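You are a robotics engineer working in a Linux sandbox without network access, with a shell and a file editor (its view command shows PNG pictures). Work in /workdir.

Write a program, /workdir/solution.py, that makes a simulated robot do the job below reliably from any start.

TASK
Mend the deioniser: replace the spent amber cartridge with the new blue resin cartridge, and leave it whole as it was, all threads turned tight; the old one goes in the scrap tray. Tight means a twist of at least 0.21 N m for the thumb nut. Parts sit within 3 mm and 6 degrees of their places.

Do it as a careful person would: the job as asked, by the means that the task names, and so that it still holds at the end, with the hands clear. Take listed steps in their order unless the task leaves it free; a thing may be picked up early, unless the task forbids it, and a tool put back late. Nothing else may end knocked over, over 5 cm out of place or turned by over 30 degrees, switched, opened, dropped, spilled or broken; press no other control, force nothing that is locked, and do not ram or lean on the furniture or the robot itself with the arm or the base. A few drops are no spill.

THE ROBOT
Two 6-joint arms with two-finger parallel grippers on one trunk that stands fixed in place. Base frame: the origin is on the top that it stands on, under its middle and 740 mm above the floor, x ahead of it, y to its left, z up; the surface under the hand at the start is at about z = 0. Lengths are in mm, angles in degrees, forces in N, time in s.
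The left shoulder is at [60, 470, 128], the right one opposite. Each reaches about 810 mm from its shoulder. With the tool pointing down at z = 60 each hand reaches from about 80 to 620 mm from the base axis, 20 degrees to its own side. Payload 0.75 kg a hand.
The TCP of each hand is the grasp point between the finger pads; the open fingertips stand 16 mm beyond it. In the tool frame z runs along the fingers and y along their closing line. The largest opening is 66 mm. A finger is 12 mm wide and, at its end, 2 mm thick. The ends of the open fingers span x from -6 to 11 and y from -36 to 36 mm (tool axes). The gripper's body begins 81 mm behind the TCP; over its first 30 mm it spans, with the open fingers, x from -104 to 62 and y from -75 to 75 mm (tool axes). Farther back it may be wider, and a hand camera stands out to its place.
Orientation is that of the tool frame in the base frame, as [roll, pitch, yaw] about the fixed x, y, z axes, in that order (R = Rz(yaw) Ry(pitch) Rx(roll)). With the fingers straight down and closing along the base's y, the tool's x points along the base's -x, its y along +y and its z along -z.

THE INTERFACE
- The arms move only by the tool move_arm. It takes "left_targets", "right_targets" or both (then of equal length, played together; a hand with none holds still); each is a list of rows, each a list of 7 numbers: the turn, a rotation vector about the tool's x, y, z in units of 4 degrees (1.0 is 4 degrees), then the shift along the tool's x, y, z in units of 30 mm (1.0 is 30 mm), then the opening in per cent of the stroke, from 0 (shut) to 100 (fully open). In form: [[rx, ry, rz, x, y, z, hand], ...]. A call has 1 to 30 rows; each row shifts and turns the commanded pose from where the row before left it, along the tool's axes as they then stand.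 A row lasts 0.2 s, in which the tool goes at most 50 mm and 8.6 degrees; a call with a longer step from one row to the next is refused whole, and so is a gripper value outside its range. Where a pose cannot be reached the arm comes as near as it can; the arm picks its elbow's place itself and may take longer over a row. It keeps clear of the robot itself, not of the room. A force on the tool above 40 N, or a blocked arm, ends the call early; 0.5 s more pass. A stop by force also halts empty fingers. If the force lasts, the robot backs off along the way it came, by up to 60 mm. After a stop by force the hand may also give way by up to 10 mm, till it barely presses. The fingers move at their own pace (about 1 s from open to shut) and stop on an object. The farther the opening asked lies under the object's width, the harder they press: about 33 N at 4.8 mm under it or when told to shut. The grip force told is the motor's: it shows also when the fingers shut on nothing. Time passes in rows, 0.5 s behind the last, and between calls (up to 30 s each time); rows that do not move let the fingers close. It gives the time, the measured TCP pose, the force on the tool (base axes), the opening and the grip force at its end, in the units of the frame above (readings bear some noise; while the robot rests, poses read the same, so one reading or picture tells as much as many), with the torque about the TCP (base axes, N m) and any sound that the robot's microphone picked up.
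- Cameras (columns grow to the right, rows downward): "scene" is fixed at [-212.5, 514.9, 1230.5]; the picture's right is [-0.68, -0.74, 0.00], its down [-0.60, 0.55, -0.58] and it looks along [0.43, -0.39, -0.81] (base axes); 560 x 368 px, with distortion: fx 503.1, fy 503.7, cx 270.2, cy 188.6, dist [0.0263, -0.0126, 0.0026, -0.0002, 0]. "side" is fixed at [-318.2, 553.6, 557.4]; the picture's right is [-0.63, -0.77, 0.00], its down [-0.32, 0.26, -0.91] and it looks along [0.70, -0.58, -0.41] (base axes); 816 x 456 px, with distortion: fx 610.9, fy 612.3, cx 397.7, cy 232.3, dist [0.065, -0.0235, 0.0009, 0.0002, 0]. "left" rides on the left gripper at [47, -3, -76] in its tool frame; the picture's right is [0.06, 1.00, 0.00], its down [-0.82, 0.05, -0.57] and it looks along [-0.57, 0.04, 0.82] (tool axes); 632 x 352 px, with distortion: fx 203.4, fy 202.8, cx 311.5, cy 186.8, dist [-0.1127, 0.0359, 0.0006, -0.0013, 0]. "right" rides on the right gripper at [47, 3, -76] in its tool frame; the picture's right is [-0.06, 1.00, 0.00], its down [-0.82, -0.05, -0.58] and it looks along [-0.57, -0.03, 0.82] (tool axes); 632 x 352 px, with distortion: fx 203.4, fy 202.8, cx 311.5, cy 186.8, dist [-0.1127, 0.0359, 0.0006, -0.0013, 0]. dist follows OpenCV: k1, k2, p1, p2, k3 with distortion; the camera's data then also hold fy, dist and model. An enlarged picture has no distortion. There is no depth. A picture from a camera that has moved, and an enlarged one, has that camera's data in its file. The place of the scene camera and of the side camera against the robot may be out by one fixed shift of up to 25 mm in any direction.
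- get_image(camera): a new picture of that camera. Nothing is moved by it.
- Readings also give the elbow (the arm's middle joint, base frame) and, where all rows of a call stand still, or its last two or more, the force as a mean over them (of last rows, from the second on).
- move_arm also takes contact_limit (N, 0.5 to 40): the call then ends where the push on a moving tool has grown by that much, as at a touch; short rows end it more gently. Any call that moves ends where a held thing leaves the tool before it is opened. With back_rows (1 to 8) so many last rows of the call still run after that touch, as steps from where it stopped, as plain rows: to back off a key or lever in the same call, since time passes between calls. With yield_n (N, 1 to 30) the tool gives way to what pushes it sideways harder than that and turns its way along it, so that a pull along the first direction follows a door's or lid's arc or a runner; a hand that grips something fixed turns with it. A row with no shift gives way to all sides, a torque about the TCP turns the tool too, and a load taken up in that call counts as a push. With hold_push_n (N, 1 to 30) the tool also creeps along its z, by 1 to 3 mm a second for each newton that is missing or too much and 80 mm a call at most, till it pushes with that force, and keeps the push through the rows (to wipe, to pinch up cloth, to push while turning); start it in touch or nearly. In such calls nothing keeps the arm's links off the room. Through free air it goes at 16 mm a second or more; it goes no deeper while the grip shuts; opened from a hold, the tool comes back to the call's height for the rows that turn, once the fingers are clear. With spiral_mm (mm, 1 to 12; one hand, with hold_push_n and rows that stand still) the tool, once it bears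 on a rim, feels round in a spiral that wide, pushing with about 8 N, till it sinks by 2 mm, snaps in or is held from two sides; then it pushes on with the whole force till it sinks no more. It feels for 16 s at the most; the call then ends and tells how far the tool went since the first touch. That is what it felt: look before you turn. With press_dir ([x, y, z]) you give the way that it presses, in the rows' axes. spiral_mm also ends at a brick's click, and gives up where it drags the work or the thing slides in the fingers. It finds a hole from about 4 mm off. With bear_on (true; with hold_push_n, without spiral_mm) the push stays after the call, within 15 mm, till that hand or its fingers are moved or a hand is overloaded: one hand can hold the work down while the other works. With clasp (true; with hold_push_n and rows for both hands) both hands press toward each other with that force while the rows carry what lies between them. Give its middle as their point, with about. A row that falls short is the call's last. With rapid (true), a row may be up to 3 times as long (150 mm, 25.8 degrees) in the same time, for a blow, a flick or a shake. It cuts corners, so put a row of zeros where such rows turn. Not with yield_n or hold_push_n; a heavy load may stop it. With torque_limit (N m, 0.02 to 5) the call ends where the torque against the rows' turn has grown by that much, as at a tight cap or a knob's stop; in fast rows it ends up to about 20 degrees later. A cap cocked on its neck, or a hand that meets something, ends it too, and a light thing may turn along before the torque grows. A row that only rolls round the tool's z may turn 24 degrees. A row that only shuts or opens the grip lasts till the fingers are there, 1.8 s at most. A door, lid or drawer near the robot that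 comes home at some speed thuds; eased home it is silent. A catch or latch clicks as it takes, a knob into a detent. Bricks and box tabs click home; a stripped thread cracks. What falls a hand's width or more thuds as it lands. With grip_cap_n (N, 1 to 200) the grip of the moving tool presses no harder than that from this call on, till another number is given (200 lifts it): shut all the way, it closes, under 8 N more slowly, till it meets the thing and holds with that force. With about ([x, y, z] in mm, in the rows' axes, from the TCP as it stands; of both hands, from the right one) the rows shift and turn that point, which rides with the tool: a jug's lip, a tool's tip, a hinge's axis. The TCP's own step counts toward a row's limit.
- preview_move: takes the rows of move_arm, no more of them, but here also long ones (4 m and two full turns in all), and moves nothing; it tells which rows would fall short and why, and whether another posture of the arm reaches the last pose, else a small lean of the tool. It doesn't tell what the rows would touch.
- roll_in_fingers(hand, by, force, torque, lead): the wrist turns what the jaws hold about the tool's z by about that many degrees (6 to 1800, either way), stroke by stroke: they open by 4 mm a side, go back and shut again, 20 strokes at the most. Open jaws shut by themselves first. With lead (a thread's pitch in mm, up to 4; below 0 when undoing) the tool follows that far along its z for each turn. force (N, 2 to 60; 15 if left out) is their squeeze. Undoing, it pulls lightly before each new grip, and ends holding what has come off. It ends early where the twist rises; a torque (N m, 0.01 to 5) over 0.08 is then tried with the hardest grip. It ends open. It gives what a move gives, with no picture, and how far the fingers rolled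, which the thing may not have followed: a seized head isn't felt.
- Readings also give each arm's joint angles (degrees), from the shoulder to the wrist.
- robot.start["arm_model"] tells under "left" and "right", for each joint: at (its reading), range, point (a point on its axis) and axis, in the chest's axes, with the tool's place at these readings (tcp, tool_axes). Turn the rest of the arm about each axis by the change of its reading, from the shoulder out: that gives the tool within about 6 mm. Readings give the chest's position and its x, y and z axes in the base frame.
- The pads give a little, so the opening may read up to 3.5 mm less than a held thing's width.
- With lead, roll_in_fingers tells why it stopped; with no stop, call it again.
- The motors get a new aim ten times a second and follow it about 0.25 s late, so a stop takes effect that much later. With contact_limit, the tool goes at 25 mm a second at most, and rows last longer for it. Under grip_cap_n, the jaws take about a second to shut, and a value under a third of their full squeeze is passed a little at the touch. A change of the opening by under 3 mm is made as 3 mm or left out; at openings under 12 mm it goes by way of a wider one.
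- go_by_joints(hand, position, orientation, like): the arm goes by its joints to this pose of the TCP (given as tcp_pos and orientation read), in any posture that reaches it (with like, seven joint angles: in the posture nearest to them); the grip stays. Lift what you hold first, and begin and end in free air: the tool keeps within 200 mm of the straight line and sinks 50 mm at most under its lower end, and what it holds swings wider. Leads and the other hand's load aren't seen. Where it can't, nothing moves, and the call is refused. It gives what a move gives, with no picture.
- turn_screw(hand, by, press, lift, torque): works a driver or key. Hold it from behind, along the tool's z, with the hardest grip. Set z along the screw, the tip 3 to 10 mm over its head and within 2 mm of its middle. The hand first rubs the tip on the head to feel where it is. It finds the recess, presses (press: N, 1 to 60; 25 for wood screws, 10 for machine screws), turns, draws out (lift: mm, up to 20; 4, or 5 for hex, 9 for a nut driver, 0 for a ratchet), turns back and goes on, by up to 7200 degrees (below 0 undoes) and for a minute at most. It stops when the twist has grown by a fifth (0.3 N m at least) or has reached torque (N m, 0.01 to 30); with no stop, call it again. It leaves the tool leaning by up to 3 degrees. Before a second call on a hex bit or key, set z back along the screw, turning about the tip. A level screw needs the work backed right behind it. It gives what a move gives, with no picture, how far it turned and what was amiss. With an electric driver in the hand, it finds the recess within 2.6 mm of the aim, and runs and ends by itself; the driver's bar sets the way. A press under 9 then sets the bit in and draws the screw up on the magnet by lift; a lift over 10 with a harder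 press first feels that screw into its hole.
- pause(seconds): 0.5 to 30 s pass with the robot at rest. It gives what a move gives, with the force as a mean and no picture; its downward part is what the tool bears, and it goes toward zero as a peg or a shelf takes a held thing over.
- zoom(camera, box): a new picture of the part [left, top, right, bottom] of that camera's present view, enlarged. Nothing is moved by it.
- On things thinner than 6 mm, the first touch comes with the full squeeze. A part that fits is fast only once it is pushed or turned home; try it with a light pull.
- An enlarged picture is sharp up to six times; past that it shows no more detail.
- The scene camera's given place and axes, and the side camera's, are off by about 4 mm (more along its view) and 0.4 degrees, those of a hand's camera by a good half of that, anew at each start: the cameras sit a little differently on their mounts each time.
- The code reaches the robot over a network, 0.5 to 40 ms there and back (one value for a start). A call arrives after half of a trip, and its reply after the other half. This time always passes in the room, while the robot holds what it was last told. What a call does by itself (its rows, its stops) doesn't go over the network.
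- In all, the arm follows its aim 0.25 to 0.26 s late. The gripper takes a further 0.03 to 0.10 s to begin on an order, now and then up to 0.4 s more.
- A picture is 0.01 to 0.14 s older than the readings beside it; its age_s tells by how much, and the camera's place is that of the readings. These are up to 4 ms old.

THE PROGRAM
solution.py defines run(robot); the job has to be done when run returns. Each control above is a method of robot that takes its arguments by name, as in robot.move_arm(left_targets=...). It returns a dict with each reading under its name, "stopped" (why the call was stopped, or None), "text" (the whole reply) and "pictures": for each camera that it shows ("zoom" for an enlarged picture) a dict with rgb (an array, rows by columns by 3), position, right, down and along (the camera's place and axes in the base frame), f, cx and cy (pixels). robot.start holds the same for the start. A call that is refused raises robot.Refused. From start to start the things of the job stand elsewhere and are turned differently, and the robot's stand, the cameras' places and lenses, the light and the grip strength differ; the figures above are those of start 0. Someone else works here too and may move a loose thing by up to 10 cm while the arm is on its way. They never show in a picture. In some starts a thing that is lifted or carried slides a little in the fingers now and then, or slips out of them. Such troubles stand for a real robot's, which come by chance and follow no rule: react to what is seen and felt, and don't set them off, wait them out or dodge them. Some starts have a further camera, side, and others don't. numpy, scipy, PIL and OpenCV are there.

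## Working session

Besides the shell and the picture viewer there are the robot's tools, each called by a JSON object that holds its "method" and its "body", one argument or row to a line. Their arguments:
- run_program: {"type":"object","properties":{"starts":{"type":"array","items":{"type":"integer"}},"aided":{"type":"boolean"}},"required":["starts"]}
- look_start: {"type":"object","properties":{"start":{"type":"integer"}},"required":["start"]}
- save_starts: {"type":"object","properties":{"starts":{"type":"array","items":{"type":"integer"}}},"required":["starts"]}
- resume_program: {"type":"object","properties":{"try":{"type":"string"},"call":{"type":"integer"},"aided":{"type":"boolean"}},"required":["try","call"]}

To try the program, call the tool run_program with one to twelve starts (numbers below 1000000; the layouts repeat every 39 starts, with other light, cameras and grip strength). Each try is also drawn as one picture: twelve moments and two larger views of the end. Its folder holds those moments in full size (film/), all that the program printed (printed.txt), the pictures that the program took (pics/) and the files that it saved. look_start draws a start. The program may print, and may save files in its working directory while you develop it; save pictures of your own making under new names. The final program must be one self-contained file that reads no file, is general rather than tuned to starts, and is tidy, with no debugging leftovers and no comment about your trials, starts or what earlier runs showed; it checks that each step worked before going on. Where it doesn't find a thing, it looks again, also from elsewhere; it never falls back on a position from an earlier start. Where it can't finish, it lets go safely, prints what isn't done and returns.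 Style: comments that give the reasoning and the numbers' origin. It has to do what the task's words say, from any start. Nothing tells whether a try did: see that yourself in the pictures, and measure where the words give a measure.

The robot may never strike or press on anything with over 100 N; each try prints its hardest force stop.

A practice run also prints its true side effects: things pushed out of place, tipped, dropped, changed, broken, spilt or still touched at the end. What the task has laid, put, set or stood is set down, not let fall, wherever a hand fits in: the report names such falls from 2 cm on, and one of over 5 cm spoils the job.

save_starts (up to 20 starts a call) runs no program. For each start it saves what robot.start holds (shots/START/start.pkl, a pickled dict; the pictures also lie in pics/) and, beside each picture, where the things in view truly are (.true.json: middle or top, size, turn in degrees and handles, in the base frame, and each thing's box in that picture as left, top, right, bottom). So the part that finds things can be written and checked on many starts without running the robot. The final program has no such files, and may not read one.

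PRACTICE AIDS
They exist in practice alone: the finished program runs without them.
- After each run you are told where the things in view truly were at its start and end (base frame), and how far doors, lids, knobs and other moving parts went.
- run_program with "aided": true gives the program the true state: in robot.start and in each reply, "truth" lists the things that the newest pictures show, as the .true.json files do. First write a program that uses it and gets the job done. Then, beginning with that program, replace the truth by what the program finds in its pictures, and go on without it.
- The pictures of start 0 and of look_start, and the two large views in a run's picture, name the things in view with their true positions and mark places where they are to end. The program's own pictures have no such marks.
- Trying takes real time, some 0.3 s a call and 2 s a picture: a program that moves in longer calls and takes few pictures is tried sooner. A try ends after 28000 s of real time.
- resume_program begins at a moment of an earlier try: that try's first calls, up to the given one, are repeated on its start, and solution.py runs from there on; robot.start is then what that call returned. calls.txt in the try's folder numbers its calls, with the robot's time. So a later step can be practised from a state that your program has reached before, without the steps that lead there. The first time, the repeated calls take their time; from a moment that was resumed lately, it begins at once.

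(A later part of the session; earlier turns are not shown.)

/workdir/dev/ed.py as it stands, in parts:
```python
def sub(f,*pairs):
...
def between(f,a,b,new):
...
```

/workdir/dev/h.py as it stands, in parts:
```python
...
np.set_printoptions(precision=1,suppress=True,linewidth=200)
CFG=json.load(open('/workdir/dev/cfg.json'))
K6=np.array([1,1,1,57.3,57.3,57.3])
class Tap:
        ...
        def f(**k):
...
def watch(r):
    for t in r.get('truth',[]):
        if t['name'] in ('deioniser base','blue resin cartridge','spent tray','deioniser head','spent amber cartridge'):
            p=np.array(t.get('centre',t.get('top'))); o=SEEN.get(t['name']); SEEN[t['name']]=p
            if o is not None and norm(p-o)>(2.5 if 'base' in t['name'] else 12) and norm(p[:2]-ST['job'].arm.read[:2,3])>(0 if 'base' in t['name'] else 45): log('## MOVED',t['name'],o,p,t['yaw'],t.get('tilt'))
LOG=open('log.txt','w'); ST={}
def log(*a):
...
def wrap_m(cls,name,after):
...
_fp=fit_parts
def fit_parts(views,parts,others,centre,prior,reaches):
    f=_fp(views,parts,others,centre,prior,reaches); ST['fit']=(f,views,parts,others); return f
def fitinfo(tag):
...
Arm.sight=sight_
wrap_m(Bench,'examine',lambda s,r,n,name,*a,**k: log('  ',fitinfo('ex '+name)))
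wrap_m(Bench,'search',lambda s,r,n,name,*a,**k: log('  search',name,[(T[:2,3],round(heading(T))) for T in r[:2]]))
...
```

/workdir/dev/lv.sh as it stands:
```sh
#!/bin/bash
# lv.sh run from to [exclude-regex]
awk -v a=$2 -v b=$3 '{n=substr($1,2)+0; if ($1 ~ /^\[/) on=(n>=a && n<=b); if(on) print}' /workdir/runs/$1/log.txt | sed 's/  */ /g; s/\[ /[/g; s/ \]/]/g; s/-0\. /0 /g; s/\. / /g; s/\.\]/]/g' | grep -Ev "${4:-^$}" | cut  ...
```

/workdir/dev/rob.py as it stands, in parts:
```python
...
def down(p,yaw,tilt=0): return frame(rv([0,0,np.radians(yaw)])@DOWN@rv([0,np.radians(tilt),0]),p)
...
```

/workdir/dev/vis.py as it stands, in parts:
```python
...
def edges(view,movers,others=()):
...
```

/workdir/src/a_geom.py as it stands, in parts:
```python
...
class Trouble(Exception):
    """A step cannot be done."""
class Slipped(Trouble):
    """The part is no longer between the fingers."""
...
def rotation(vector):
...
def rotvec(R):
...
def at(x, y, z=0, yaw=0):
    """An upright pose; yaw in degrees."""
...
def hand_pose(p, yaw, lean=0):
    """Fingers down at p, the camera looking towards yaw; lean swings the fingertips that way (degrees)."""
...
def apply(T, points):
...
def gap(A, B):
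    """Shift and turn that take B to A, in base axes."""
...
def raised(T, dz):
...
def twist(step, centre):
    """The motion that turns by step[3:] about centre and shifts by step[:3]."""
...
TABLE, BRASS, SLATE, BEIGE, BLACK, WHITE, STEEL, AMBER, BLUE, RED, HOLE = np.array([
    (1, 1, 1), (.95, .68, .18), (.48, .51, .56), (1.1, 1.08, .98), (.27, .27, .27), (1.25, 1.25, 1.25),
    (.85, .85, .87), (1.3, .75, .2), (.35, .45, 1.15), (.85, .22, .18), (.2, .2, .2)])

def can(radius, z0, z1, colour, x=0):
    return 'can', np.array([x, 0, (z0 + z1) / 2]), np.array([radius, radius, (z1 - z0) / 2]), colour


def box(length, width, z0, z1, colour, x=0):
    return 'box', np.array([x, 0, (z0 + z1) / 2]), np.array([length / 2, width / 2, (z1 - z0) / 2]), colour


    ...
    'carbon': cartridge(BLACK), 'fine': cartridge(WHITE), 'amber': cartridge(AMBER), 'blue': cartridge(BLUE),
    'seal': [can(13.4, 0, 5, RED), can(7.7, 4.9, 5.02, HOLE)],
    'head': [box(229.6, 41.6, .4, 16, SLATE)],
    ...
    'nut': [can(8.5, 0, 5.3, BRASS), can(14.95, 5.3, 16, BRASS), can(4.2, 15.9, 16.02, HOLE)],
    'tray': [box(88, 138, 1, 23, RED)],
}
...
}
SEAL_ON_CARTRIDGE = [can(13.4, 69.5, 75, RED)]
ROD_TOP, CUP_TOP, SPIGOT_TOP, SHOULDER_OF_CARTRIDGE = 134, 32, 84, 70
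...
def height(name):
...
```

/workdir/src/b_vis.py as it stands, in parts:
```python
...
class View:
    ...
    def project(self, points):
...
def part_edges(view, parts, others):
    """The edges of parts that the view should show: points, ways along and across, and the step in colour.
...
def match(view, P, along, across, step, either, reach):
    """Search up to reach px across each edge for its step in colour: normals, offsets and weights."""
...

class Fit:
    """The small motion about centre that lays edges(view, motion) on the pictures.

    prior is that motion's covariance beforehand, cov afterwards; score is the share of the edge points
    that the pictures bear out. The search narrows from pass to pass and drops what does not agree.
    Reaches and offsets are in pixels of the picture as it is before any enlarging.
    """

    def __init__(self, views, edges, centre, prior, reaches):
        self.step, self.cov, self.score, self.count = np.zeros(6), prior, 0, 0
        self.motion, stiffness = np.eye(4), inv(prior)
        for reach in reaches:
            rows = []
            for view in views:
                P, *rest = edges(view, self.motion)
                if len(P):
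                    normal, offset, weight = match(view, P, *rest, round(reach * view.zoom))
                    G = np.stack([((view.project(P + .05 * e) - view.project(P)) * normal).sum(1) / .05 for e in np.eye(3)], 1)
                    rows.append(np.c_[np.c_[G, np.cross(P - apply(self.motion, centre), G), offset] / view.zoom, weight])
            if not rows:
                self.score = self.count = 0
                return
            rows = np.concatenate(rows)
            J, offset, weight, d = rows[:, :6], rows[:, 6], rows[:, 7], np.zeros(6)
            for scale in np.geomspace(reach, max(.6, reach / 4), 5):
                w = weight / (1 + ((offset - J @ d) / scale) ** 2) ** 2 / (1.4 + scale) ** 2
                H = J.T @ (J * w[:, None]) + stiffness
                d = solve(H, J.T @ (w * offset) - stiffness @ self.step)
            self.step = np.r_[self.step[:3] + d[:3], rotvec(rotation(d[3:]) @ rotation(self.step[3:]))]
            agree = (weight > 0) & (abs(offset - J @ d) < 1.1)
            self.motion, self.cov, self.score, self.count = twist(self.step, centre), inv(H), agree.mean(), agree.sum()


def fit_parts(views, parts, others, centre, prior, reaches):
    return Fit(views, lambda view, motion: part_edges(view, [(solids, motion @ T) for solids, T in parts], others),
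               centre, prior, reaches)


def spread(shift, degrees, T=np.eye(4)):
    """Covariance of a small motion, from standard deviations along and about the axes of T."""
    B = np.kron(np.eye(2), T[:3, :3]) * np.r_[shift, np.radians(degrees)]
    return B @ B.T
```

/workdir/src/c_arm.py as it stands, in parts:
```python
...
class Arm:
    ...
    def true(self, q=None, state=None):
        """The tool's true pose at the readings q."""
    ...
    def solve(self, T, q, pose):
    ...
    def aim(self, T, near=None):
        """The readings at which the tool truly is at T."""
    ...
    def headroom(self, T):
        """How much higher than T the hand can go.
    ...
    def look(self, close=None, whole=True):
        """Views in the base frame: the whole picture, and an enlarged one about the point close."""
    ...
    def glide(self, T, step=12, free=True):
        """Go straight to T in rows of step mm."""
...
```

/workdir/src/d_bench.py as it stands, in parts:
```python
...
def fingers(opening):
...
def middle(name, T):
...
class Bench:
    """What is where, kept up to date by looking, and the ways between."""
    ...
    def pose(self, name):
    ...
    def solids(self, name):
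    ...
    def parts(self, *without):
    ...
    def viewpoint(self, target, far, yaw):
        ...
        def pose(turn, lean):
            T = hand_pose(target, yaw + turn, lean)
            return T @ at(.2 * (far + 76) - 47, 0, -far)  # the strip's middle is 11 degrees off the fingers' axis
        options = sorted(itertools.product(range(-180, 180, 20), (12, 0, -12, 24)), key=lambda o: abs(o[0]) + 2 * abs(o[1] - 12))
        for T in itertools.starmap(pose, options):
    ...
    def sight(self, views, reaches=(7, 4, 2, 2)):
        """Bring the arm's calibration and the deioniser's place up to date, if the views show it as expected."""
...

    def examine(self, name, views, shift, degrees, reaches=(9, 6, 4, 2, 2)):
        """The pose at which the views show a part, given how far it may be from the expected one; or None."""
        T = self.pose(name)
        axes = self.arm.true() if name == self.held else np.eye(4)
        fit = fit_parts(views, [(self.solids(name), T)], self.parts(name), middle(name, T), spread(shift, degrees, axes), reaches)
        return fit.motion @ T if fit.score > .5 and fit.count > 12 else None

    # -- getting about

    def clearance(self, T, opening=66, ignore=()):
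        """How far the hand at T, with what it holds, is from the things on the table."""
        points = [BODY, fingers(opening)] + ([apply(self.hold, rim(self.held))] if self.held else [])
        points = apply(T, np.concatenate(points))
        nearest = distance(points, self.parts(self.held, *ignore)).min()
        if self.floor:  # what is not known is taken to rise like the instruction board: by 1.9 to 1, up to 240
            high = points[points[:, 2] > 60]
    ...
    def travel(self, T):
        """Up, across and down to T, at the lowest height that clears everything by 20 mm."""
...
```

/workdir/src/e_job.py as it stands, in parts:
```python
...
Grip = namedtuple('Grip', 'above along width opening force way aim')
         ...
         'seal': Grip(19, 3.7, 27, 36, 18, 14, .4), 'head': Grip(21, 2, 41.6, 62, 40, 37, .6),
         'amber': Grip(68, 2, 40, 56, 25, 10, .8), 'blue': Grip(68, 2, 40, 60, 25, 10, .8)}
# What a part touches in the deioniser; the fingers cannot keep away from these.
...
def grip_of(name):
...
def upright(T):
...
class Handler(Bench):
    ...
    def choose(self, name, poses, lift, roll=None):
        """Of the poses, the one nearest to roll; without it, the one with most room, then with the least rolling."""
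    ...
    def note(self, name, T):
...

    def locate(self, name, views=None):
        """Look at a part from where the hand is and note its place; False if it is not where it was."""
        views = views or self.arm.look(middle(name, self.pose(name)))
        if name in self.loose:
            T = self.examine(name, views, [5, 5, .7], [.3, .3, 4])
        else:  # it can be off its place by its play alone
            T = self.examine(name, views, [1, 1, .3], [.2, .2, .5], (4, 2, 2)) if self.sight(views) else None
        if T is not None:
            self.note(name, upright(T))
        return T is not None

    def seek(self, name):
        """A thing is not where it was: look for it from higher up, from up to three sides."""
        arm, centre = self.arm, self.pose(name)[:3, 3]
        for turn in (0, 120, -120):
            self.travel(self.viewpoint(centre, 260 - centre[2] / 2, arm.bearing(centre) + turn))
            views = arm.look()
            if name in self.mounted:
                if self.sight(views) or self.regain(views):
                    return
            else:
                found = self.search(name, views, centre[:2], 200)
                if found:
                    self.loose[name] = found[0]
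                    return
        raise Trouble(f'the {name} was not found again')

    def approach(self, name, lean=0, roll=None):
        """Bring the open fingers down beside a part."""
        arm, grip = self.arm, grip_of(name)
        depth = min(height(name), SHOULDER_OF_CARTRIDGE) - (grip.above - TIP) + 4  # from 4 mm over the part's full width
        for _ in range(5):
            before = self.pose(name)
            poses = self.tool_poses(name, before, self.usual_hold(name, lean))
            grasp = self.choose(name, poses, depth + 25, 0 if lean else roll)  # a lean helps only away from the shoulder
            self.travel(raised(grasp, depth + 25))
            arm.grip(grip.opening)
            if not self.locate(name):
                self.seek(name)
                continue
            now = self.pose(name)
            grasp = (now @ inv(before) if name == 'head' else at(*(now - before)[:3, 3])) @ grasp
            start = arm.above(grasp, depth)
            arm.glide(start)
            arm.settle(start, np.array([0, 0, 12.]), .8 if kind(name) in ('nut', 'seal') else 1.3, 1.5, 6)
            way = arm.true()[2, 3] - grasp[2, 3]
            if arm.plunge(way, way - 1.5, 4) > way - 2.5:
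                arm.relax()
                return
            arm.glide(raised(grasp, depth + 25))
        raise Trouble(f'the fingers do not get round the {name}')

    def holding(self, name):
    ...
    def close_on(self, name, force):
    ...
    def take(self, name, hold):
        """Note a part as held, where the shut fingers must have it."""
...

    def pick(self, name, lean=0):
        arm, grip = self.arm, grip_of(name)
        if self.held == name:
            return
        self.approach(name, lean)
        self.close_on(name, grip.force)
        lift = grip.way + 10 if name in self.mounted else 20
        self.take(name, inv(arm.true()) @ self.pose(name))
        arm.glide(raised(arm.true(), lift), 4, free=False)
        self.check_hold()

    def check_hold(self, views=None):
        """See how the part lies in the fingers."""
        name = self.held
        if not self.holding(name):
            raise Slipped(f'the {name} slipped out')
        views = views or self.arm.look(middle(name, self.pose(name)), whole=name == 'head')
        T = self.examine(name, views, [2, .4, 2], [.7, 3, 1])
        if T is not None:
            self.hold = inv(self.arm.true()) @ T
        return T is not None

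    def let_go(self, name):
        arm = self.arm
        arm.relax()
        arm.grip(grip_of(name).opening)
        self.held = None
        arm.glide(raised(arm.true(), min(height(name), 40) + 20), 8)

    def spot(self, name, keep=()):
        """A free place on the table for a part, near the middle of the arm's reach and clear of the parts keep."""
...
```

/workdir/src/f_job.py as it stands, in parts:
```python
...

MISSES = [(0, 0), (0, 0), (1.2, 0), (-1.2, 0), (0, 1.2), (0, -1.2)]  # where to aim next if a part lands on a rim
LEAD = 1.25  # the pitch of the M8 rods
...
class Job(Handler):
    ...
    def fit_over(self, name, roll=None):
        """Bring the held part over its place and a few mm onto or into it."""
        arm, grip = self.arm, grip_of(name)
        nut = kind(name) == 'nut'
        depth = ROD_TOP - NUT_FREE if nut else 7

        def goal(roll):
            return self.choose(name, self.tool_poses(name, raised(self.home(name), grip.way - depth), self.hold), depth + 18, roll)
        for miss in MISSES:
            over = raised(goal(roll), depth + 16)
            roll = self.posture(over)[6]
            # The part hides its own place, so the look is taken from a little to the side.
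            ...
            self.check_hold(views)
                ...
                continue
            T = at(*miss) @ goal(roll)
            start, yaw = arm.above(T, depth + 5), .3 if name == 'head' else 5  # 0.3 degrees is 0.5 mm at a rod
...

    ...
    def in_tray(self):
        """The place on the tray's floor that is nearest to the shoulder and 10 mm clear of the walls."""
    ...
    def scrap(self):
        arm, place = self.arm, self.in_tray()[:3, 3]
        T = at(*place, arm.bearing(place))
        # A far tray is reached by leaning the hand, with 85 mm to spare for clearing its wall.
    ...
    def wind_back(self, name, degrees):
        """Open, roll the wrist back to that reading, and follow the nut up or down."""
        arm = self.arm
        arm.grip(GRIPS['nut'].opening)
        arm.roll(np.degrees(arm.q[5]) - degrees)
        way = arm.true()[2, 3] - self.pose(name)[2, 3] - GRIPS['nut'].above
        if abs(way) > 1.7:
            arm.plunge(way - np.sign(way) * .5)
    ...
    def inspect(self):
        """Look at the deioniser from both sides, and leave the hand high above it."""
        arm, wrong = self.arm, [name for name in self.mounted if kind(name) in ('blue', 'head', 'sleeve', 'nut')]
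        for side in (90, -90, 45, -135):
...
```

View /workdir/v/g.png

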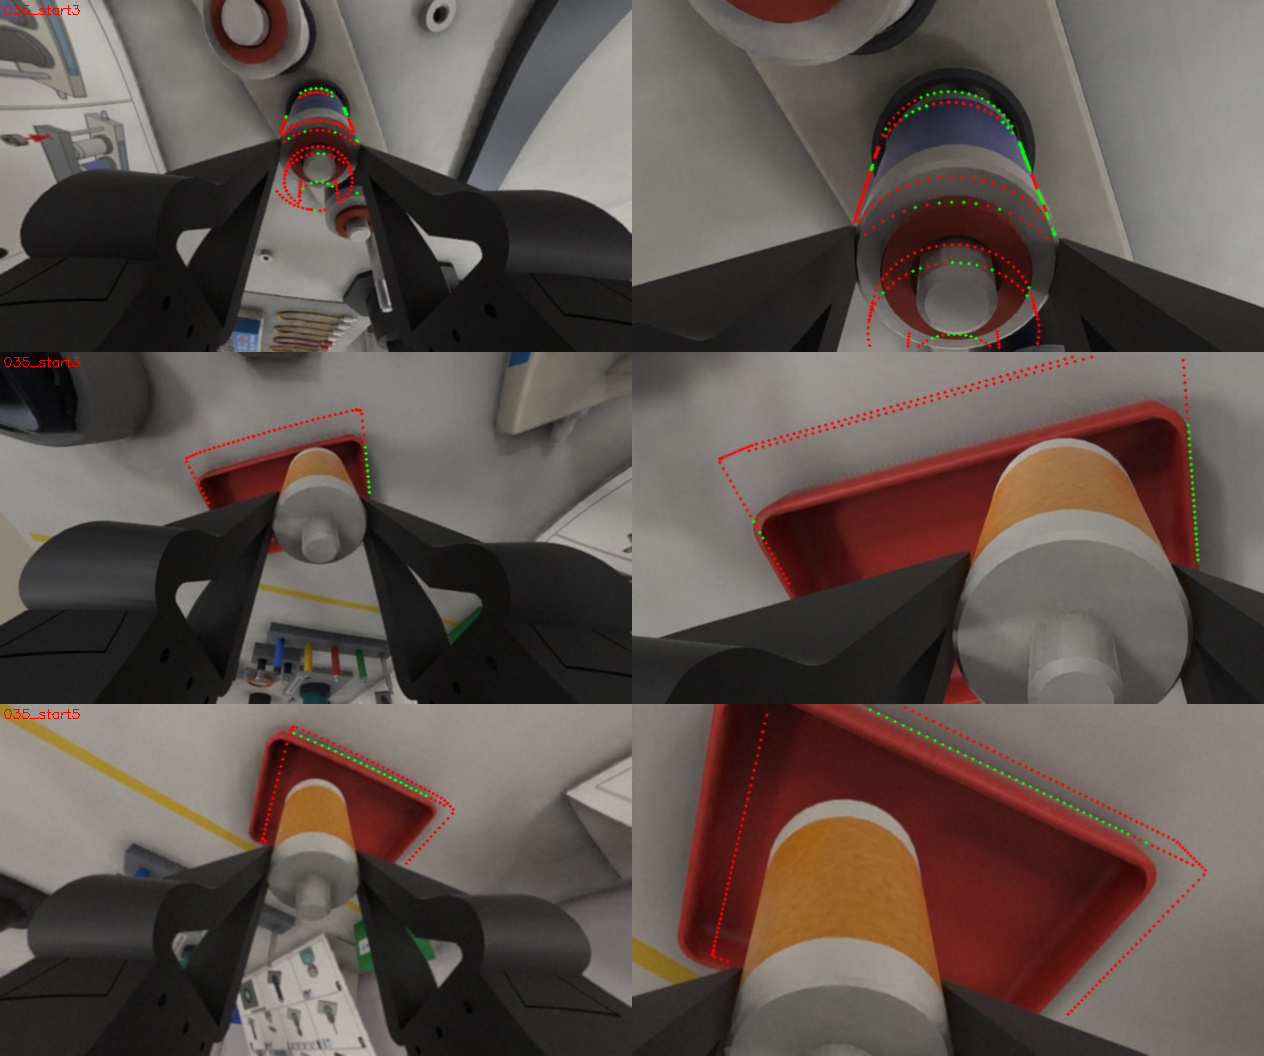

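View /workdir/v/g2.png

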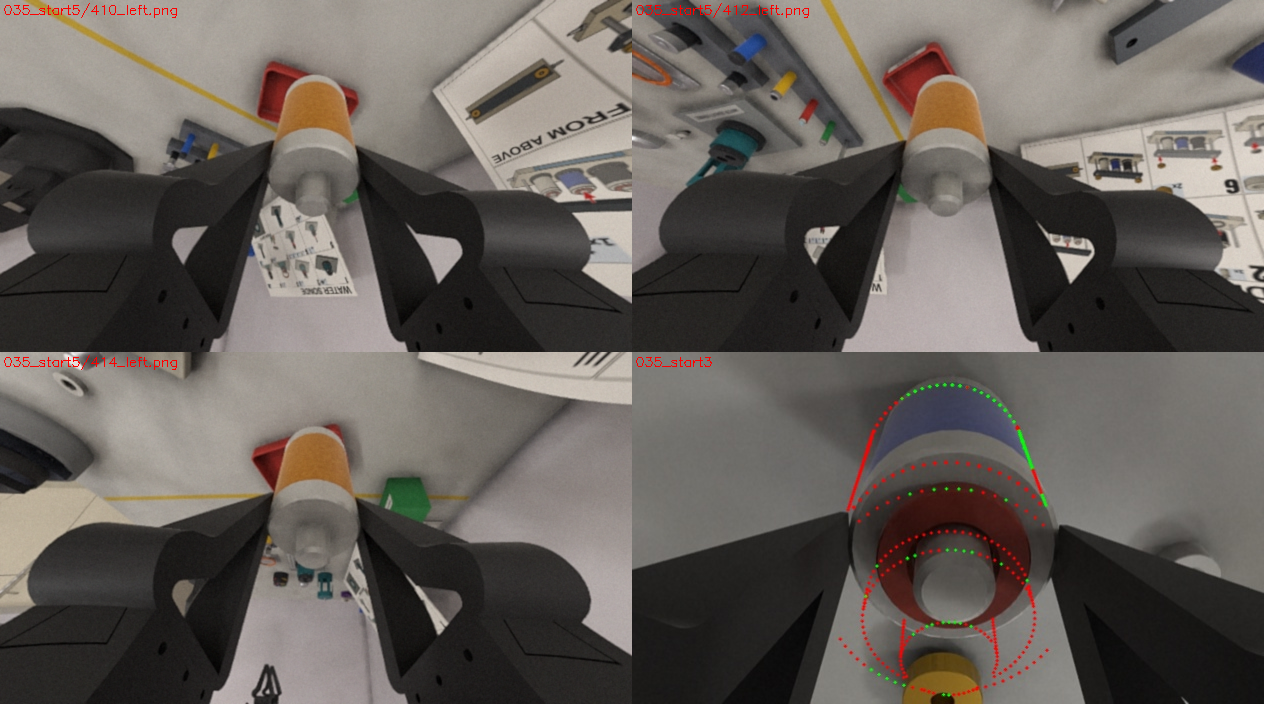

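```bash
cd /workdir && python - <<'EOF'
import sys; sys.path.insert(0,'/workdir/dev')
from ed import *
sub('a_geom.py',
("""def can(radius, z0, z1, colour, x=0):
    return 'can', np.array([x, 0, (z0 + z1) / 2])""","""def can(radius, z0, z1, colour, x=0, y=0):
    return 'can', np.array([x, y, (z0 + z1) / 2])"""),
("""def box(length, width, z0, z1, colour, x=0):
    return 'box', np.array([x, 0, (z0 + z1) / 2])""","""def box(length, width, z0, z1, colour):
    return 'box', np.array([0, 0, (z0 + z1) / 2])"""),
("[can(13.4, 0, 5, RED), can(7.7, 4.9, 5.02, HOLE)]","[can(13.5, 0, 5, RED), can(7.5, 4.9, 5.02, HOLE)]"),
("[can(13.4, 69.5, 75, RED)]","[can(13.5, 69.5, 75, RED)]"),
("    'tray': [box(88, 138, 1, 23, RED)],","    'tray': [box(89, 123, 1, 23, RED), box(73, 139, 1, 23, RED)] + [can(8, 1, 23, RED, x, y) for x in (-36.5, 36.5) for y in (-61.5, 61.5)],"))
between('b_vis.py','class Fit:','def spread(','''class Fit:
    """The small motion about centre that lays edges(view, motion) on the pictures.

    prior is that motion's covariance beforehand, cov afterwards; score is the share of the edge points
    that the pictures bear out. The search narrows from pass to pass and drops what does not agree.
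    Reaches and offsets are in pixels of the picture as it is before any enlarging. The outline may look
    larger or smaller by swell mm; blur does that to a small part, and it must not be taken for range.
    """

    def __init__(self, views, edges, centre, prior, reaches, swell=.01):
        self.step, self.cov, self.score, self.count = np.zeros(6), prior, 0, 0
        self.motion, stiffness = np.eye(4), np.pad(inv(prior), (0, 1))
        stiffness[6, 6] = swell ** -2
        for reach in reaches:
            rows = []
            for view in views:
                P, *rest = edges(view, self.motion)
                if len(P):
                    normal, offset, weight = match(view, P, *rest, round(reach * view.zoom))
                    G = np.stack([((view.project(P + .05 * e) - view.project(P)) * normal).sum(1) / .05 for e in np.eye(3)], 1)
                    out = P - apply(self.motion, centre)
                    grow = (G * out).sum(1) / norm(out, axis=1).mean()
                    rows.append(np.c_[np.c_[G, np.cross(out, G), grow, offset] / view.zoom, weight])
            if not rows:
                self.score = self.count = 0
                return
            rows = np.concatenate(rows)
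            J, offset, weight, d = rows[:, :7], rows[:, 7], rows[:, 8], np.zeros(7)
            for scale in np.geomspace(reach, max(.6, reach / 4), 5):
                w = weight / (1 + ((offset - J @ d) / scale) ** 2) ** 2 / (1.4 + scale) ** 2
                H = J.T @ (J * w[:, None]) + stiffness
                d = solve(H, J.T @ (w * offset) - stiffness[:, :6] @ self.step)
            self.step = np.r_[self.step[:3] + d[:3], rotvec(rotation(d[3:6]) @ rotation(self.step[3:]))]
            agree = (weight > 0) & (abs(offset - J @ d) < 1.1)
            self.motion, self.cov, self.score, self.count = twist(self.step, centre), inv(H)[:6, :6], agree.mean(), agree.sum()


def fit_parts(views, parts, others, centre, prior, reaches, swell=.01):
    return Fit(views, lambda view, motion: part_edges(view, [(solids, motion @ T) for solids, T in parts], others),
               centre, prior, reaches, swell)


''')
between('d_bench.py','    def examine(','    # -- getting about','''    def examine(self, name, views, shift, degrees, reaches=(9, 6, 4, 2, 2), farther=()):
        """The pose at which the views show a part, given how far it may be from the expected one; or None.

        Unless the first fit is a clear one, the fit is also started from the poses farther.
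        """
        prior, others = spread(shift, degrees, self.arm.true() if name == self.held else np.eye(4)), self.parts(name)
        best, merit = None, 0
        for i, T in enumerate([self.pose(name), *farther]):
            fit = fit_parts(views, [(self.solids(name), T)], others, middle(name, T), prior, reaches, .25)
            if fit.score > .5 and fit.count > 12 and fit.score * fit.count > merit:
                best, merit = fit.motion @ T, fit.score * fit.count * 1.1  # a later one has to be clearly better
                if i == 0 and fit.score > .62:
                    break
        return best

''')
sub('d_bench.py',("""            T = hand_pose(target, yaw + turn, lean)
            return T @ at(.2 * (far + 76) - 47, 0, -far)  # the strip's middle is 11 degrees off the fingers' axis
""","""            # The strip's middle is 11 degrees off the fingers' axis; a held part hides that, but not what is beside it.
            x, y = np.array([.12, .55] if self.held else [.2, 0]) * (far + 76)
            return hand_pose(target, yaw + turn, lean) @ at(x - 47, y, -far)
"""))
between('e_job.py','    def locate(','    def seek(','''    def locate(self, name, views=None):
        """Look at a part from where the hand is and note its place; False if it is not about where it was."""
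        T = self.pose(name)
        views = views or self.arm.look(None if name == 'tray' else middle(name, T))
        if name in self.loose:
            around = [at(x, y) @ T for x, y in itertools.product((0, -11, 11), repeat=2) if x or y]
            T = self.examine(name, views, [5, 5, .5], [.3, .3, 4], farther=around)
        else:  # it can be off its place by its play alone
            T = self.examine(name, views, [1, 1, .3], [.2, .2, .5], (4, 2, 2)) if self.sight(views) else None
        if T is not None:
            self.note(name, upright(T))
        return T is not None

''')
between('e_job.py','    def pick(','    def let_go(','''    def pick(self, name, lean=0):
        arm, grip = self.arm, grip_of(name)
        if self.held == name:
            return
        self.approach(name, lean)
        self.close_on(name, grip.force)
        lift = grip.way + 10 if name in self.mounted else 20
        self.take(name, inv(arm.true()) @ self.pose(name))
        # One picture cannot tell a shift across from a shift down. Now the height is known, so it shows the first.
        T = self.examine(name, arm.look(middle(name, self.pose(name)), name == 'head'), [1.5, .4, .3], [.5, .5, 1], (5, 3, 2, 2))
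        if T is not None:
            self.hold = inv(arm.true()) @ T
        arm.glide(raised(arm.true(), lift), 4, free=False)
        self.check_hold()

    def check_hold(self, views=None):
        """See how far the part has slid and swung between the fingers."""
        name, T = self.held, self.pose(self.held)
        if not self.holding(name):
            raise Slipped(f'the {name} slipped out')
        views = views or self.arm.look(middle(name, T), name == 'head')
        slid = [raised(T, -dz) for dz in (4, 8, 12, 17, 22, -5) if dz < height(name)]
        T = self.examine(name, views, [.15, .3, 3], [.7, 1.5, 1], farther=slid)
        if T is None:
            T = self.examine(name, views, [2, .4, 3], [.7, 8, 1], farther=slid)
        if T is None:
            raise Trouble(f'the {name} is not held as it was')
        self.hold = inv(self.arm.true()) @ T

''')
sub('e_job.py',("""            grasp = self.choose(name, poses, depth + 25, 0 if lean else roll)  # a lean helps only away from the shoulder
            self.travel(raised(grasp, depth + 25))
""","""            grasp = self.choose(name, poses, depth + 6, 0 if lean else roll)  # a lean helps only away from the shoulder
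            over = raised(grasp, min(depth + 25, arm.headroom(grasp)))
            self.travel(over)
"""),("            arm.glide(raised(grasp, depth + 25))\n","            arm.glide(over)\n"),
("'amber': Grip(68, 2, 40, 56, 25, 10, .8), 'blue': Grip(68, 2, 40, 60, 25, 10, .8)","'amber': Grip(62, 2, 40, 56, 25, 10, .8), 'blue': Grip(62, 2, 40, 60, 25, 10, .8)"),
("""        arm.glide(raised(arm.true(), min(height(name), 40) + 20), 8)""","""        arm.glide(raised(arm.true(), min(min(height(name), 40) + 20, arm.headroom(arm.true()))), 8)"""))
sub('f_job.py',("MISSES = [(0, 0), (0, 0), (1.2, 0), (-1.2, 0), (0, 1.2), (0, -1.2)]  # where to aim next if a part lands on a rim",
"""# Where to aim, try after try, if a part lands on a rim: in tool axes, as multiples of the part's aim.
MISSES = [(0, 0), (0, 0), (2, 0), (-2, 0), (0, 2), (0, -2), (2, 2), (-2, -2), (2, -2), (-2, 2)]"""),
("T = at(*miss) @ goal(roll)","T = goal(roll) @ at(*np.multiply(miss, grip.aim))"),
("('blue', 'head', 'sleeve', 'nut')]","('blue', 'head', 'nut')]"),
("""        arm, place = self.arm, self.in_tray()[:3, 3]
        T = at(""","""        arm = self.arm
        if not self.held:
            self.seek('tray')
        place = self.in_tray()[:3, 3]
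        T = at("""))
sub('/workdir/dev/h.py',("def fit_parts(views,parts,others,centre,prior,reaches):\n    f=_fp(views,parts,others,centre,prior,reaches); ST['fit']=(f,views,parts,others); return f",
"def fit_parts(views,parts,others,*a):\n    f=_fp(views,parts,others,*a); ST['fit']=(f,views,parts,others); ST.setdefault('fits',[]).append(ST['fit']); return f"),
("wrap_m(Bench,'examine',lambda s,r,n,name,*a,**k: log('  ',fitinfo('ex '+name)))","""_ex=Bench.examine
def ex_(s,name,*a,**k):
    ST['fits']=[]; T0=s.pose(name); r=_ex(s,name,*a,**k); fs=ST['fits']
    ST['fit']=max(fs,key=lambda f:f[0].score*f[0].count) if r is None else min(fs,key=lambda f:norm(f[0].motion@f[2][0][1]-r))
    log('  ',fitinfo('ex '+name),'' if len(fs)==1 else 'of %d first %.2f total %s'%(len(fs),fs[0][0].score,None if r is None else gap(r,T0)[:3])); return r
Bench.examine=ex_"""),
("norm(p[:2]-ST['job'].arm.read[:2,3])>(0 if 'base' in t['name'] else 45)","norm(p[:2]-ST['job'].arm.read[:2,3])>(0 if 'base' in t['name'] else 45) and (ST['job'].held or '-')[:4] not in t['name']"))
EOF
grep -n "can(\|box(" src/*.py | grep -v "^src/a_geom" ; echo '{"resume":"035_start3/step06.pkl","last":10}' > dev/cfg.json; python build.py h
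```

```text
1524 lines
```

{"method": "resume_program", "body": {
  "try": "035_start3",
  "call": 277,
  "aided": true
}}

```text
start 3: the program ran to its end; ended at 524 s after 142 calls; force stops 0; side effects: none; picture: runs/036_start3/film.png
truly, at the start (base frame, mm): deioniser base middle [286.0, 176.0, 67.0], turned -52.0 degrees; carbon cartridge middle [250.0, 222.0, 64.0], turned -52.0 degrees; blue resin cartridge middle [405.0, 391.0, 42.0], turned -1.0 degrees; fine filter cartridge middle [321.0, 130.0, 64.0], turned -52.0 degrees; deioniser head middle [286.0, 176.0, 105.0], turned -52.0 degrees; pressure sleeve middle [224.0, 255.0, 118.0], turned -52.0 degrees; pressure sleeve middle [347.0, 97.0, 118.0], turned -52.0 degrees; thumb nut middle [224.0, 255.0, 131.0], turned -52.0 degrees; thumb nut middle [347.0, 97.0, 131.0], turned -52.0 degrees; spent amber cartridge middle [286.0, 176.0, 64.0], turned -52.0 degrees; spent tray top [177.0, -56.0, 4.0], turned 121.0 degrees; sonde body middle [340.0, -480.0, 38.0], turned -90.0 degrees; battery middle [248.0, -355.0, 30.0], turned -90.0 degrees; sealing ring middle [215.0, -480.0, 16.0], turned -90.0 degrees; battery middle [202.0, -355.0, 30.0], turned -90.0 degrees; seal rest middle [215.0, -480.0, 7.0], turned -90.0 degrees
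truly, at the end (base frame, mm): deioniser base middle [285.0, 176.0, 67.0], turned -52.0 degrees; carbon cartridge middle [250.0, 222.0, 64.0], turned -52.0 degrees; blue resin cartridge middle [286.0, 176.0, 64.0], turned -42.0 degrees; fine filter cartridge middle [322.0, 130.0, 64.0], turned -52.0 degrees; deioniser head middle [286.0, 176.0, 105.0], turned -52.0 degrees; pressure sleeve middle [315.0, 403.0, 5.0], turned -60.0 degrees; pressure sleeve middle [215.0, 94.0, 5.0], turned 75.0 degrees; thumb nut middle [377.0, 473.0, 8.0], turned 104.0 degrees; thumb nut middle [336.0, 307.0, 8.0], turned -123.0 degrees; spent amber cartridge middle [207.0, -25.0, 46.0], turned -73.0 degrees; spent tray top [177.0, -56.0, 4.0], turned 121.0 degrees; leaflet middle [549.0, 106.0, 133.0], turned -85.0 degrees; scrap tray middle [177.0, -56.0, 12.0], turned 121.0 degrees; sonde body middle [340.0, -480.0, 38.0], turned -90.0 degrees; battery middle [248.0, -355.0, 30.0], turned -90.0 degrees; sealing ring middle [215.0, -480.0, 16.0], turned -90.0 degrees
step07@318 step08@346 step09@380 step10@419 real 94 s cpu 11
```

```bash
cd /workdir && dev/lv.sh 036_start3 0 999 "settle True|travel"
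```

```text
[277] == STEP 6 move_seal
[281] sight [0.7 -0.2 0.4 0 0.1 -0.1] sc 0.89/917
[281] ex seal [0.2 0 0 0 0 0] sc 0.96/120 
[286] plunge 10.8 of 10.5 n2 Fz 0.8 z 110.7
[288] grip 0 18 w 26.5 15.9 dev [4.8 0.1 110.9]
[290] ex seal [0.2 0 0.1 0 0 0] sc 0.81/95 
[292] ex seal [0.1 0.1 -1.2 0 0.1 0] sc 0.68/121 
[292] hold seal [4.7 0.3 20] [-0.2 0.2]
[295] ex seal [0 -0.2 -0.9 0.1 0.2 -0] sc 0.78/193 
[295] hold seal [4.8 0.2 20.9] [-0.4 0.1]
[295] ex blue [1.2 0 -0.1 0 -0.1 -0] sc 0.83/234 of 9 first 0.26 total [-9.7 0 -0.1]
[308] plunge 13.1 of 12.4 n6 Fz 2.1 z 97.1
[313] plunge 7.6 of 8.3 n4 Fz 2.0 z 87.5
[313] press_home -3.2
[318] ex blue [0 0.2 -0.1 -0.1 0 0] sc 0.87/329 
[318] ex seal [-1.1 0.2 3.9 0.3 1.3 0] sc 0.87/152 
[318] == STEP 7 scrap
[320] search tray [(array([192.8, -50.7]), 121)]
[324] sight [0.5 0.1 0 0 0.1 -0] sc 0.88/794
[324] ex amber [0.1 0.2 0 0.1 0 0] sc 0.97/353 
[327] plunge 31.3 of 30.8 n2 Fz 1.6 z 83.5
[329] grip 0 25 w 39.1 22.9 dev [2.1 0.6 83.7]
[331] ex amber [0.3 0.3 0 0.1 0 0] sc 0.49/130 
[333] ex amber [0.6 0.4 2.5 -0.8 1 0] sc 0.77/231 
[333] hold amber [1.9 -0.2 59.2] [0 0.2]
[335] ex tray [-0.5 2.1 0.1 0 0 0.1] sc 0.99/70 
[337] ex amber [0.6 0.1 -0.3 -0.1 0.3 0] sc 0.87/263 
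[337] hold amber [1.9 0.2 59.5] [-0.1 0.5]
[341] plunge 4.2 of 12.9 n3 Fz 8.1 z 66.0
[346] ex amber [0.8 -0.5 0.2 0 0 0] sc 0.94/273 
[346] == STEP 8 put_on blue
[350] ex blue [0.1 -0.1 0 0 -0.1 0] sc 0.87/455 
[354] plunge 31.6 of 31.7 n2 Fz 0.5 z 61.8
[356] grip 0 25 w 38.6 22.4 dev [-95.2 224.2 62.1]
[358] ex blue [0.7 0 -0.1 -0.1 -0.1 -0] sc 0.90/338 
[360] ex blue [-0.2 0 -8.8 0 -0.2 0] sc 0.88/355 of 7 first 0.20 total [0 0 -20.8]
[360] hold blue [-0.8 0.2 83.2] [1 -0.1]
[363] ex blue [0.2 0.1 0.5 0.1 0.2 0] sc 0.86/460 
[363] hold blue [-0.7 0.4 82.6] [0.9 -0.1]
[363] sight [0.2 -0.3 -0.2 0 0 -0] sc 0.74/304
[373] plunge 12.6 of 12.3 n5 Fz 1.4 z 107.3
[375] plunge 0.8 of 6.6 n2 Fz 9.8 z 106.5
[375] press_home 1.8
[380] sight [0 0 0.2 0 0.1 0] sc 0.92/924
[380] ex blue [-0.2 0.1 0.6 0.2 0.3 0] sc 0.97/274 
[380] seated blue True [-0.4 -0.1 0.6 -0.1 0.3 0]
[380] == STEP 9 put_on head
[384] ex head [0.3 -1.4 0.2 0 0 0.1] sc 0.78/118 
[389] plunge 17.1 of 17.5 n2 Fz 0.9 z 21.6
[391] grip 0 40 w 41.6 33.2 dev [-89.5 -154.4 21.9]
[394] ex head [0.1 -0.2 0.1 -0.3 -0.1 0.1] sc 0.77/92 
[397] ex head [0.1 0 1.4 0.4 0.2 -0.1] sc 0.90/103 
[397] hold head [1.8 0.2 20.2] [-0.3 0]
[400] ex head [0.1 0.1 -0.2 0.1 0.2 -0] sc 0.90/103 
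[400] hold head [1.8 0.3 20.4] [-0.5 0.1]
[400] sight [-0.1 0.3 -0.1 0 0 -0] sc 0.93/319
[409] plunge 12.1 of 12.4 n5 Fz -0.2 z 147.7
[414] plunge 2.2 of 6.8 n4 Fz 10.6 z 118.1
[414] press_home 0.7
[419] sight [-0.3 -0.3 0.2 0 0 -0] sc 0.98/232
[419] ex head [-0.2 -0.1 1 0.2 0.1 -0.1] sc 0.99/143 
[419] seated head True [0 -0.2 1 0 0.2 -0.1]
```

```bash
cd /workdir && ls && wc -l src/*.py dev/h.py && cat build.py && cat dev/h.py
```

```text
build.py
dev
grid.py
ls_starts.py
mont.py
pics
runs
shots
solution.py
src
start0
v
  160 src/a_geom.py
  221 src/b_vis.py
   73 src/b_wfind.py
  325 src/c_arm.py
  205 src/d_bench.py
  193 src/e_job.py
  245 src/f_job.py
   93 dev/h.py
 1515 total
import sys,glob
text='\n\n'.join(open(f).read().rstrip('\n')+'\n' for f in sorted(glob.glob('/workdir/src/*.py')))
open('/workdir/dev/sol.py','w').write(text)
for h in sys.argv[1:]: text+='\n\n'+open('/workdir/dev/'+h+'.py').read()
open('/workdir/solution.py','w').write(text)
print(len(text.split('\n')),'lines')
import re,pickle,time,traceback,json,os
np.set_printoptions(precision=1,suppress=True,linewidth=200)
CFG=json.load(open('/workdir/dev/cfg.json'))
K6=np.array([1,1,1,57.3,57.3,57.3])
class Tap:
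    def __init__(s,robot,n=0): s.robot=robot; s.n=n; s.start=robot.start; s.Refused=robot.Refused; s.last=robot.start
    def __getattr__(s,n):
        def f(**k):
            s.n+=1; r=getattr(s.robot,n)(**k); s.last=r
            ex=[l for l in r['text'].split('\n') if n=='move_arm' and re.search('sound|hear|click|thud|crack|left the|short',l,re.I)]
            watch(r)
            if r.get('stopped') or ex: log('!!',r.get('stopped'),ex)
            return r
        return f
SEEN={}
def watch(r):
    for t in r.get('truth',[]):
        if t['name'] in ('deioniser base','blue resin cartridge','spent tray','deioniser head','spent amber cartridge'):
            p=np.array(t.get('centre',t.get('top'))); o=SEEN.get(t['name']); SEEN[t['name']]=p
            if o is not None and norm(p-o)>(2.5 if 'base' in t['name'] else 12) and norm(p[:2]-ST['job'].arm.read[:2,3])>(0 if 'base' in t['name'] else 45) and (ST['job'].held or '-')[:4] not in t['name']: log('## MOVED',t['name'],o,p,t['yaw'],t.get('tilt'))
LOG=open('log.txt','w'); ST={}
def log(*a):
    print('[%d]'%ST['tap'].n,*a,file=LOG); LOG.flush()
def wrap_m(cls,name,after):
    f=getattr(cls,name)
    def g(self,*a,**k):
        n=ST['tap'].n; r=f(self,*a,**k); after(self,r,ST['tap'].n-n,*a,**k); return r
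    setattr(cls,name,g)
def draw(view,parts,others=[]):
    im=np.clip(view.image@inv(OPPONENT).T*view.grey,0,255).astype(np.uint8)[...,::-1].copy()
    P,*rest=part_edges(view,parts,others)
    if len(P):
        n,o,w=match(view,P,*rest,round(2*view.zoom))
        for p,k,x in zip(view.project(P),w,o): cv2.circle(im,tuple(np.round(p*8).astype(int).tolist()),8,(0,255,0) if k>0 and abs(x)<1.1*view.zoom else (0,0,255),-1,cv2.LINE_AA,3)
    return cv2.resize(im,(632,352))
_fp=fit_parts
def fit_parts(views,parts,others,*a):
    f=_fp(views,parts,others,*a); ST['fit']=(f,views,parts,others); ST.setdefault('fits',[]).append(ST['fit']); return f
def fitinfo(tag):
    f,views,parts,others=ST['fit']; name='f%04d_%s.jpg'%(ST['tap'].n,tag.replace(' ',''))
    if CFG.get('draw',1) or f.score<.6: cv2.imwrite(name,np.hstack([draw(v,[(a,f.motion@b) for a,b in parts],others) for v in views]))
    return '%s %s sc %.2f/%d'%(tag,f.step*K6,f.score,f.count)
_sight=Arm.sight
def sight_(self,*a):
    f=_sight(self,*a); log('  ',fitinfo('sight')); return f
Arm.sight=sight_
_ex=Bench.examine
def ex_(s,name,*a,**k):
    ST['fits']=[]; T0=s.pose(name); r=_ex(s,name,*a,**k); fs=ST['fits']
    ST['fit']=max(fs,key=lambda f:f[0].score*f[0].count) if r is None else min(fs,key=lambda f:norm(f[0].motion@f[2][0][1]-r))
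    log('  ',fitinfo('ex '+name),'' if len(fs)==1 else 'of %d first %.2f total %s'%(len(fs),fs[0][0].score,None if r is None else gap(r,T0)[:3])); return r
Bench.examine=ex_
wrap_m(Bench,'search',lambda s,r,n,name,*a,**k: log('  search',name,[(T[:2,3],round(heading(T))) for T in r[:2]]))
def settled(s,r,n,T,point,*a,**k): log('   settle',r,n,apply(T,point)-apply(s.true(),point),(gap(T,s.true())*K6)[3:])
wrap_m(Arm,'settle',settled)
wrap_m(Arm,'plunge',lambda s,r,n,d,*a,**k: log('   plunge %.1f of %.1f n%d Fz %.1f z %.1f'%(r,d,n,s.push,s.true()[2,3])))
def dev(s): return apply(inv(s.device()),s.true()[:3,3])
wrap_m(Arm,'grip',lambda s,r,n,o,f=None: log('   grip',o,f,'w',s.width,s.reply['left_gripper_force'],'dev',dev(s)) if o==0 else None)
wrap_m(Arm,'roll',lambda s,r,n,d,*a,**k: log('   roll %d q7 %.1f M %.2f F %s dev %s'%(d,np.degrees(s.q[5]),s.torque,np.array(s.reply['left_wrist_force']),dev(s)),r or '') if s.opening==0 else None)
wrap_m(Bench,'travel',lambda s,r,n,T: log(' travel',T[:3,3],'roll %d r %d err'%(s.posture(T)[6],s.arm.radius(T[:3,3])),gap(T,s.arm.true())*K6))
wrap_m(Job,'seated',lambda s,r,n,name,*a: log('  seated',name,r,(gap(s.mounted[name],HOME[name])*K6)))
wrap_m(Job,'press_home',lambda s,r,n,name: log('  press_home %.1f'%r))
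wrap_m(Job,'tighten',lambda s,r,n,name: log('  tighten',name,r,'friction %.3f'%np.median(s.idle)))
wrap_m(Job,'check_hold',lambda s,r,n,*a: log('  hold',s.held,s.hold[:3,3],s.hold[:2,2]*57.3))
def tr(*names):
    r=ST['tap'].get_image(camera='scene'); log('TRUTH',*['%s %s y%d t%s|'%(t['name'][:9],np.array(t.get('centre',t.get('top'))),t['yaw'],t.get('tilt')) for t in r.get('truth',[]) if any(n in t['name'] for n in names)])
def peek(P,rad=60,cams=('scene','side')):
    robot=ST['tap']
    for cam in cams:
        if cam not in ST['cams']: continue
        v=View(robot.get_image(camera=cam)['pictures'][cam]); c=v.project(np.array(P)); k=rad*v.f[0]/norm(P-v.pose[:3,3])
        try: robot.zoom(camera=cam,box=[int(max(0,c[0]-k)),int(max(0,c[1]-k*.6)),int(min(v.size[0],c[0]+k)),int(min(v.size[1],c[1]+k*.6))])
        except robot.Refused: pass
def save(job,i):
    r=job.arm.robot; job.arm.robot=None; rep=job.arm.reply; job.arm.reply={k:v for k,v in rep.items() if k!='pictures'}
    pickle.dump((r.n,i,ST['cams'],job.__dict__|{'arm':job.arm.__dict__|{'whole':None,'w':job.arm.whole.__dict__|{'image':None,'free':None}},'floor':job.floor and job.floor.__dict__}),open('step%02d.pkl'%i,'wb')); job.arm.robot=r
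def load(robot,f):
    n,i,ST['cams'],d=pickle.load(open(f,'rb')); ST['tap']=Tap(robot,n); job=Job.__new__(Job); job.__dict__={'seal_rides':False,'idle':[]}|d; d=job.__dict__
    a=Arm.__new__(Arm); a.__dict__=d['arm']; a.robot=ST['tap']; job.arm=a
    if 'w' in a.__dict__: a.whole=View.__new__(View); a.whole.__dict__=a.w
    if d['floor']: fl=Floor.__new__(Floor); fl.__dict__=d['floor']; job.floor=fl
    return job,i
def run(robot):
    t0=time.time(); c0=time.process_time()
    if CFG.get('resume'): job,first=load(robot,'/workdir/runs/'+CFG['resume'])
    else: ST['tap']=Tap(robot); ST['cams']=list(robot.start['pictures']); job,first=Job(ST['tap']),0
    ST['job']=job
    try:
        for i,(_,f,*a) in list(enumerate(job.steps()))[first:CFG.get('last',99)]:
            log('== STEP',i,f.__name__,*a); f(*a); save(job,i+1); print('step%02d@%d'%(i+1,ST['tap'].n),end=' ')
        if 'extra' in globals(): extra(job)
    except Exception: log(traceback.format_exc()); print(traceback.format_exc()[-500:])
    print('real %.0f s cpu %.0f'%(time.time()-t0,time.process_time()-c0))
```

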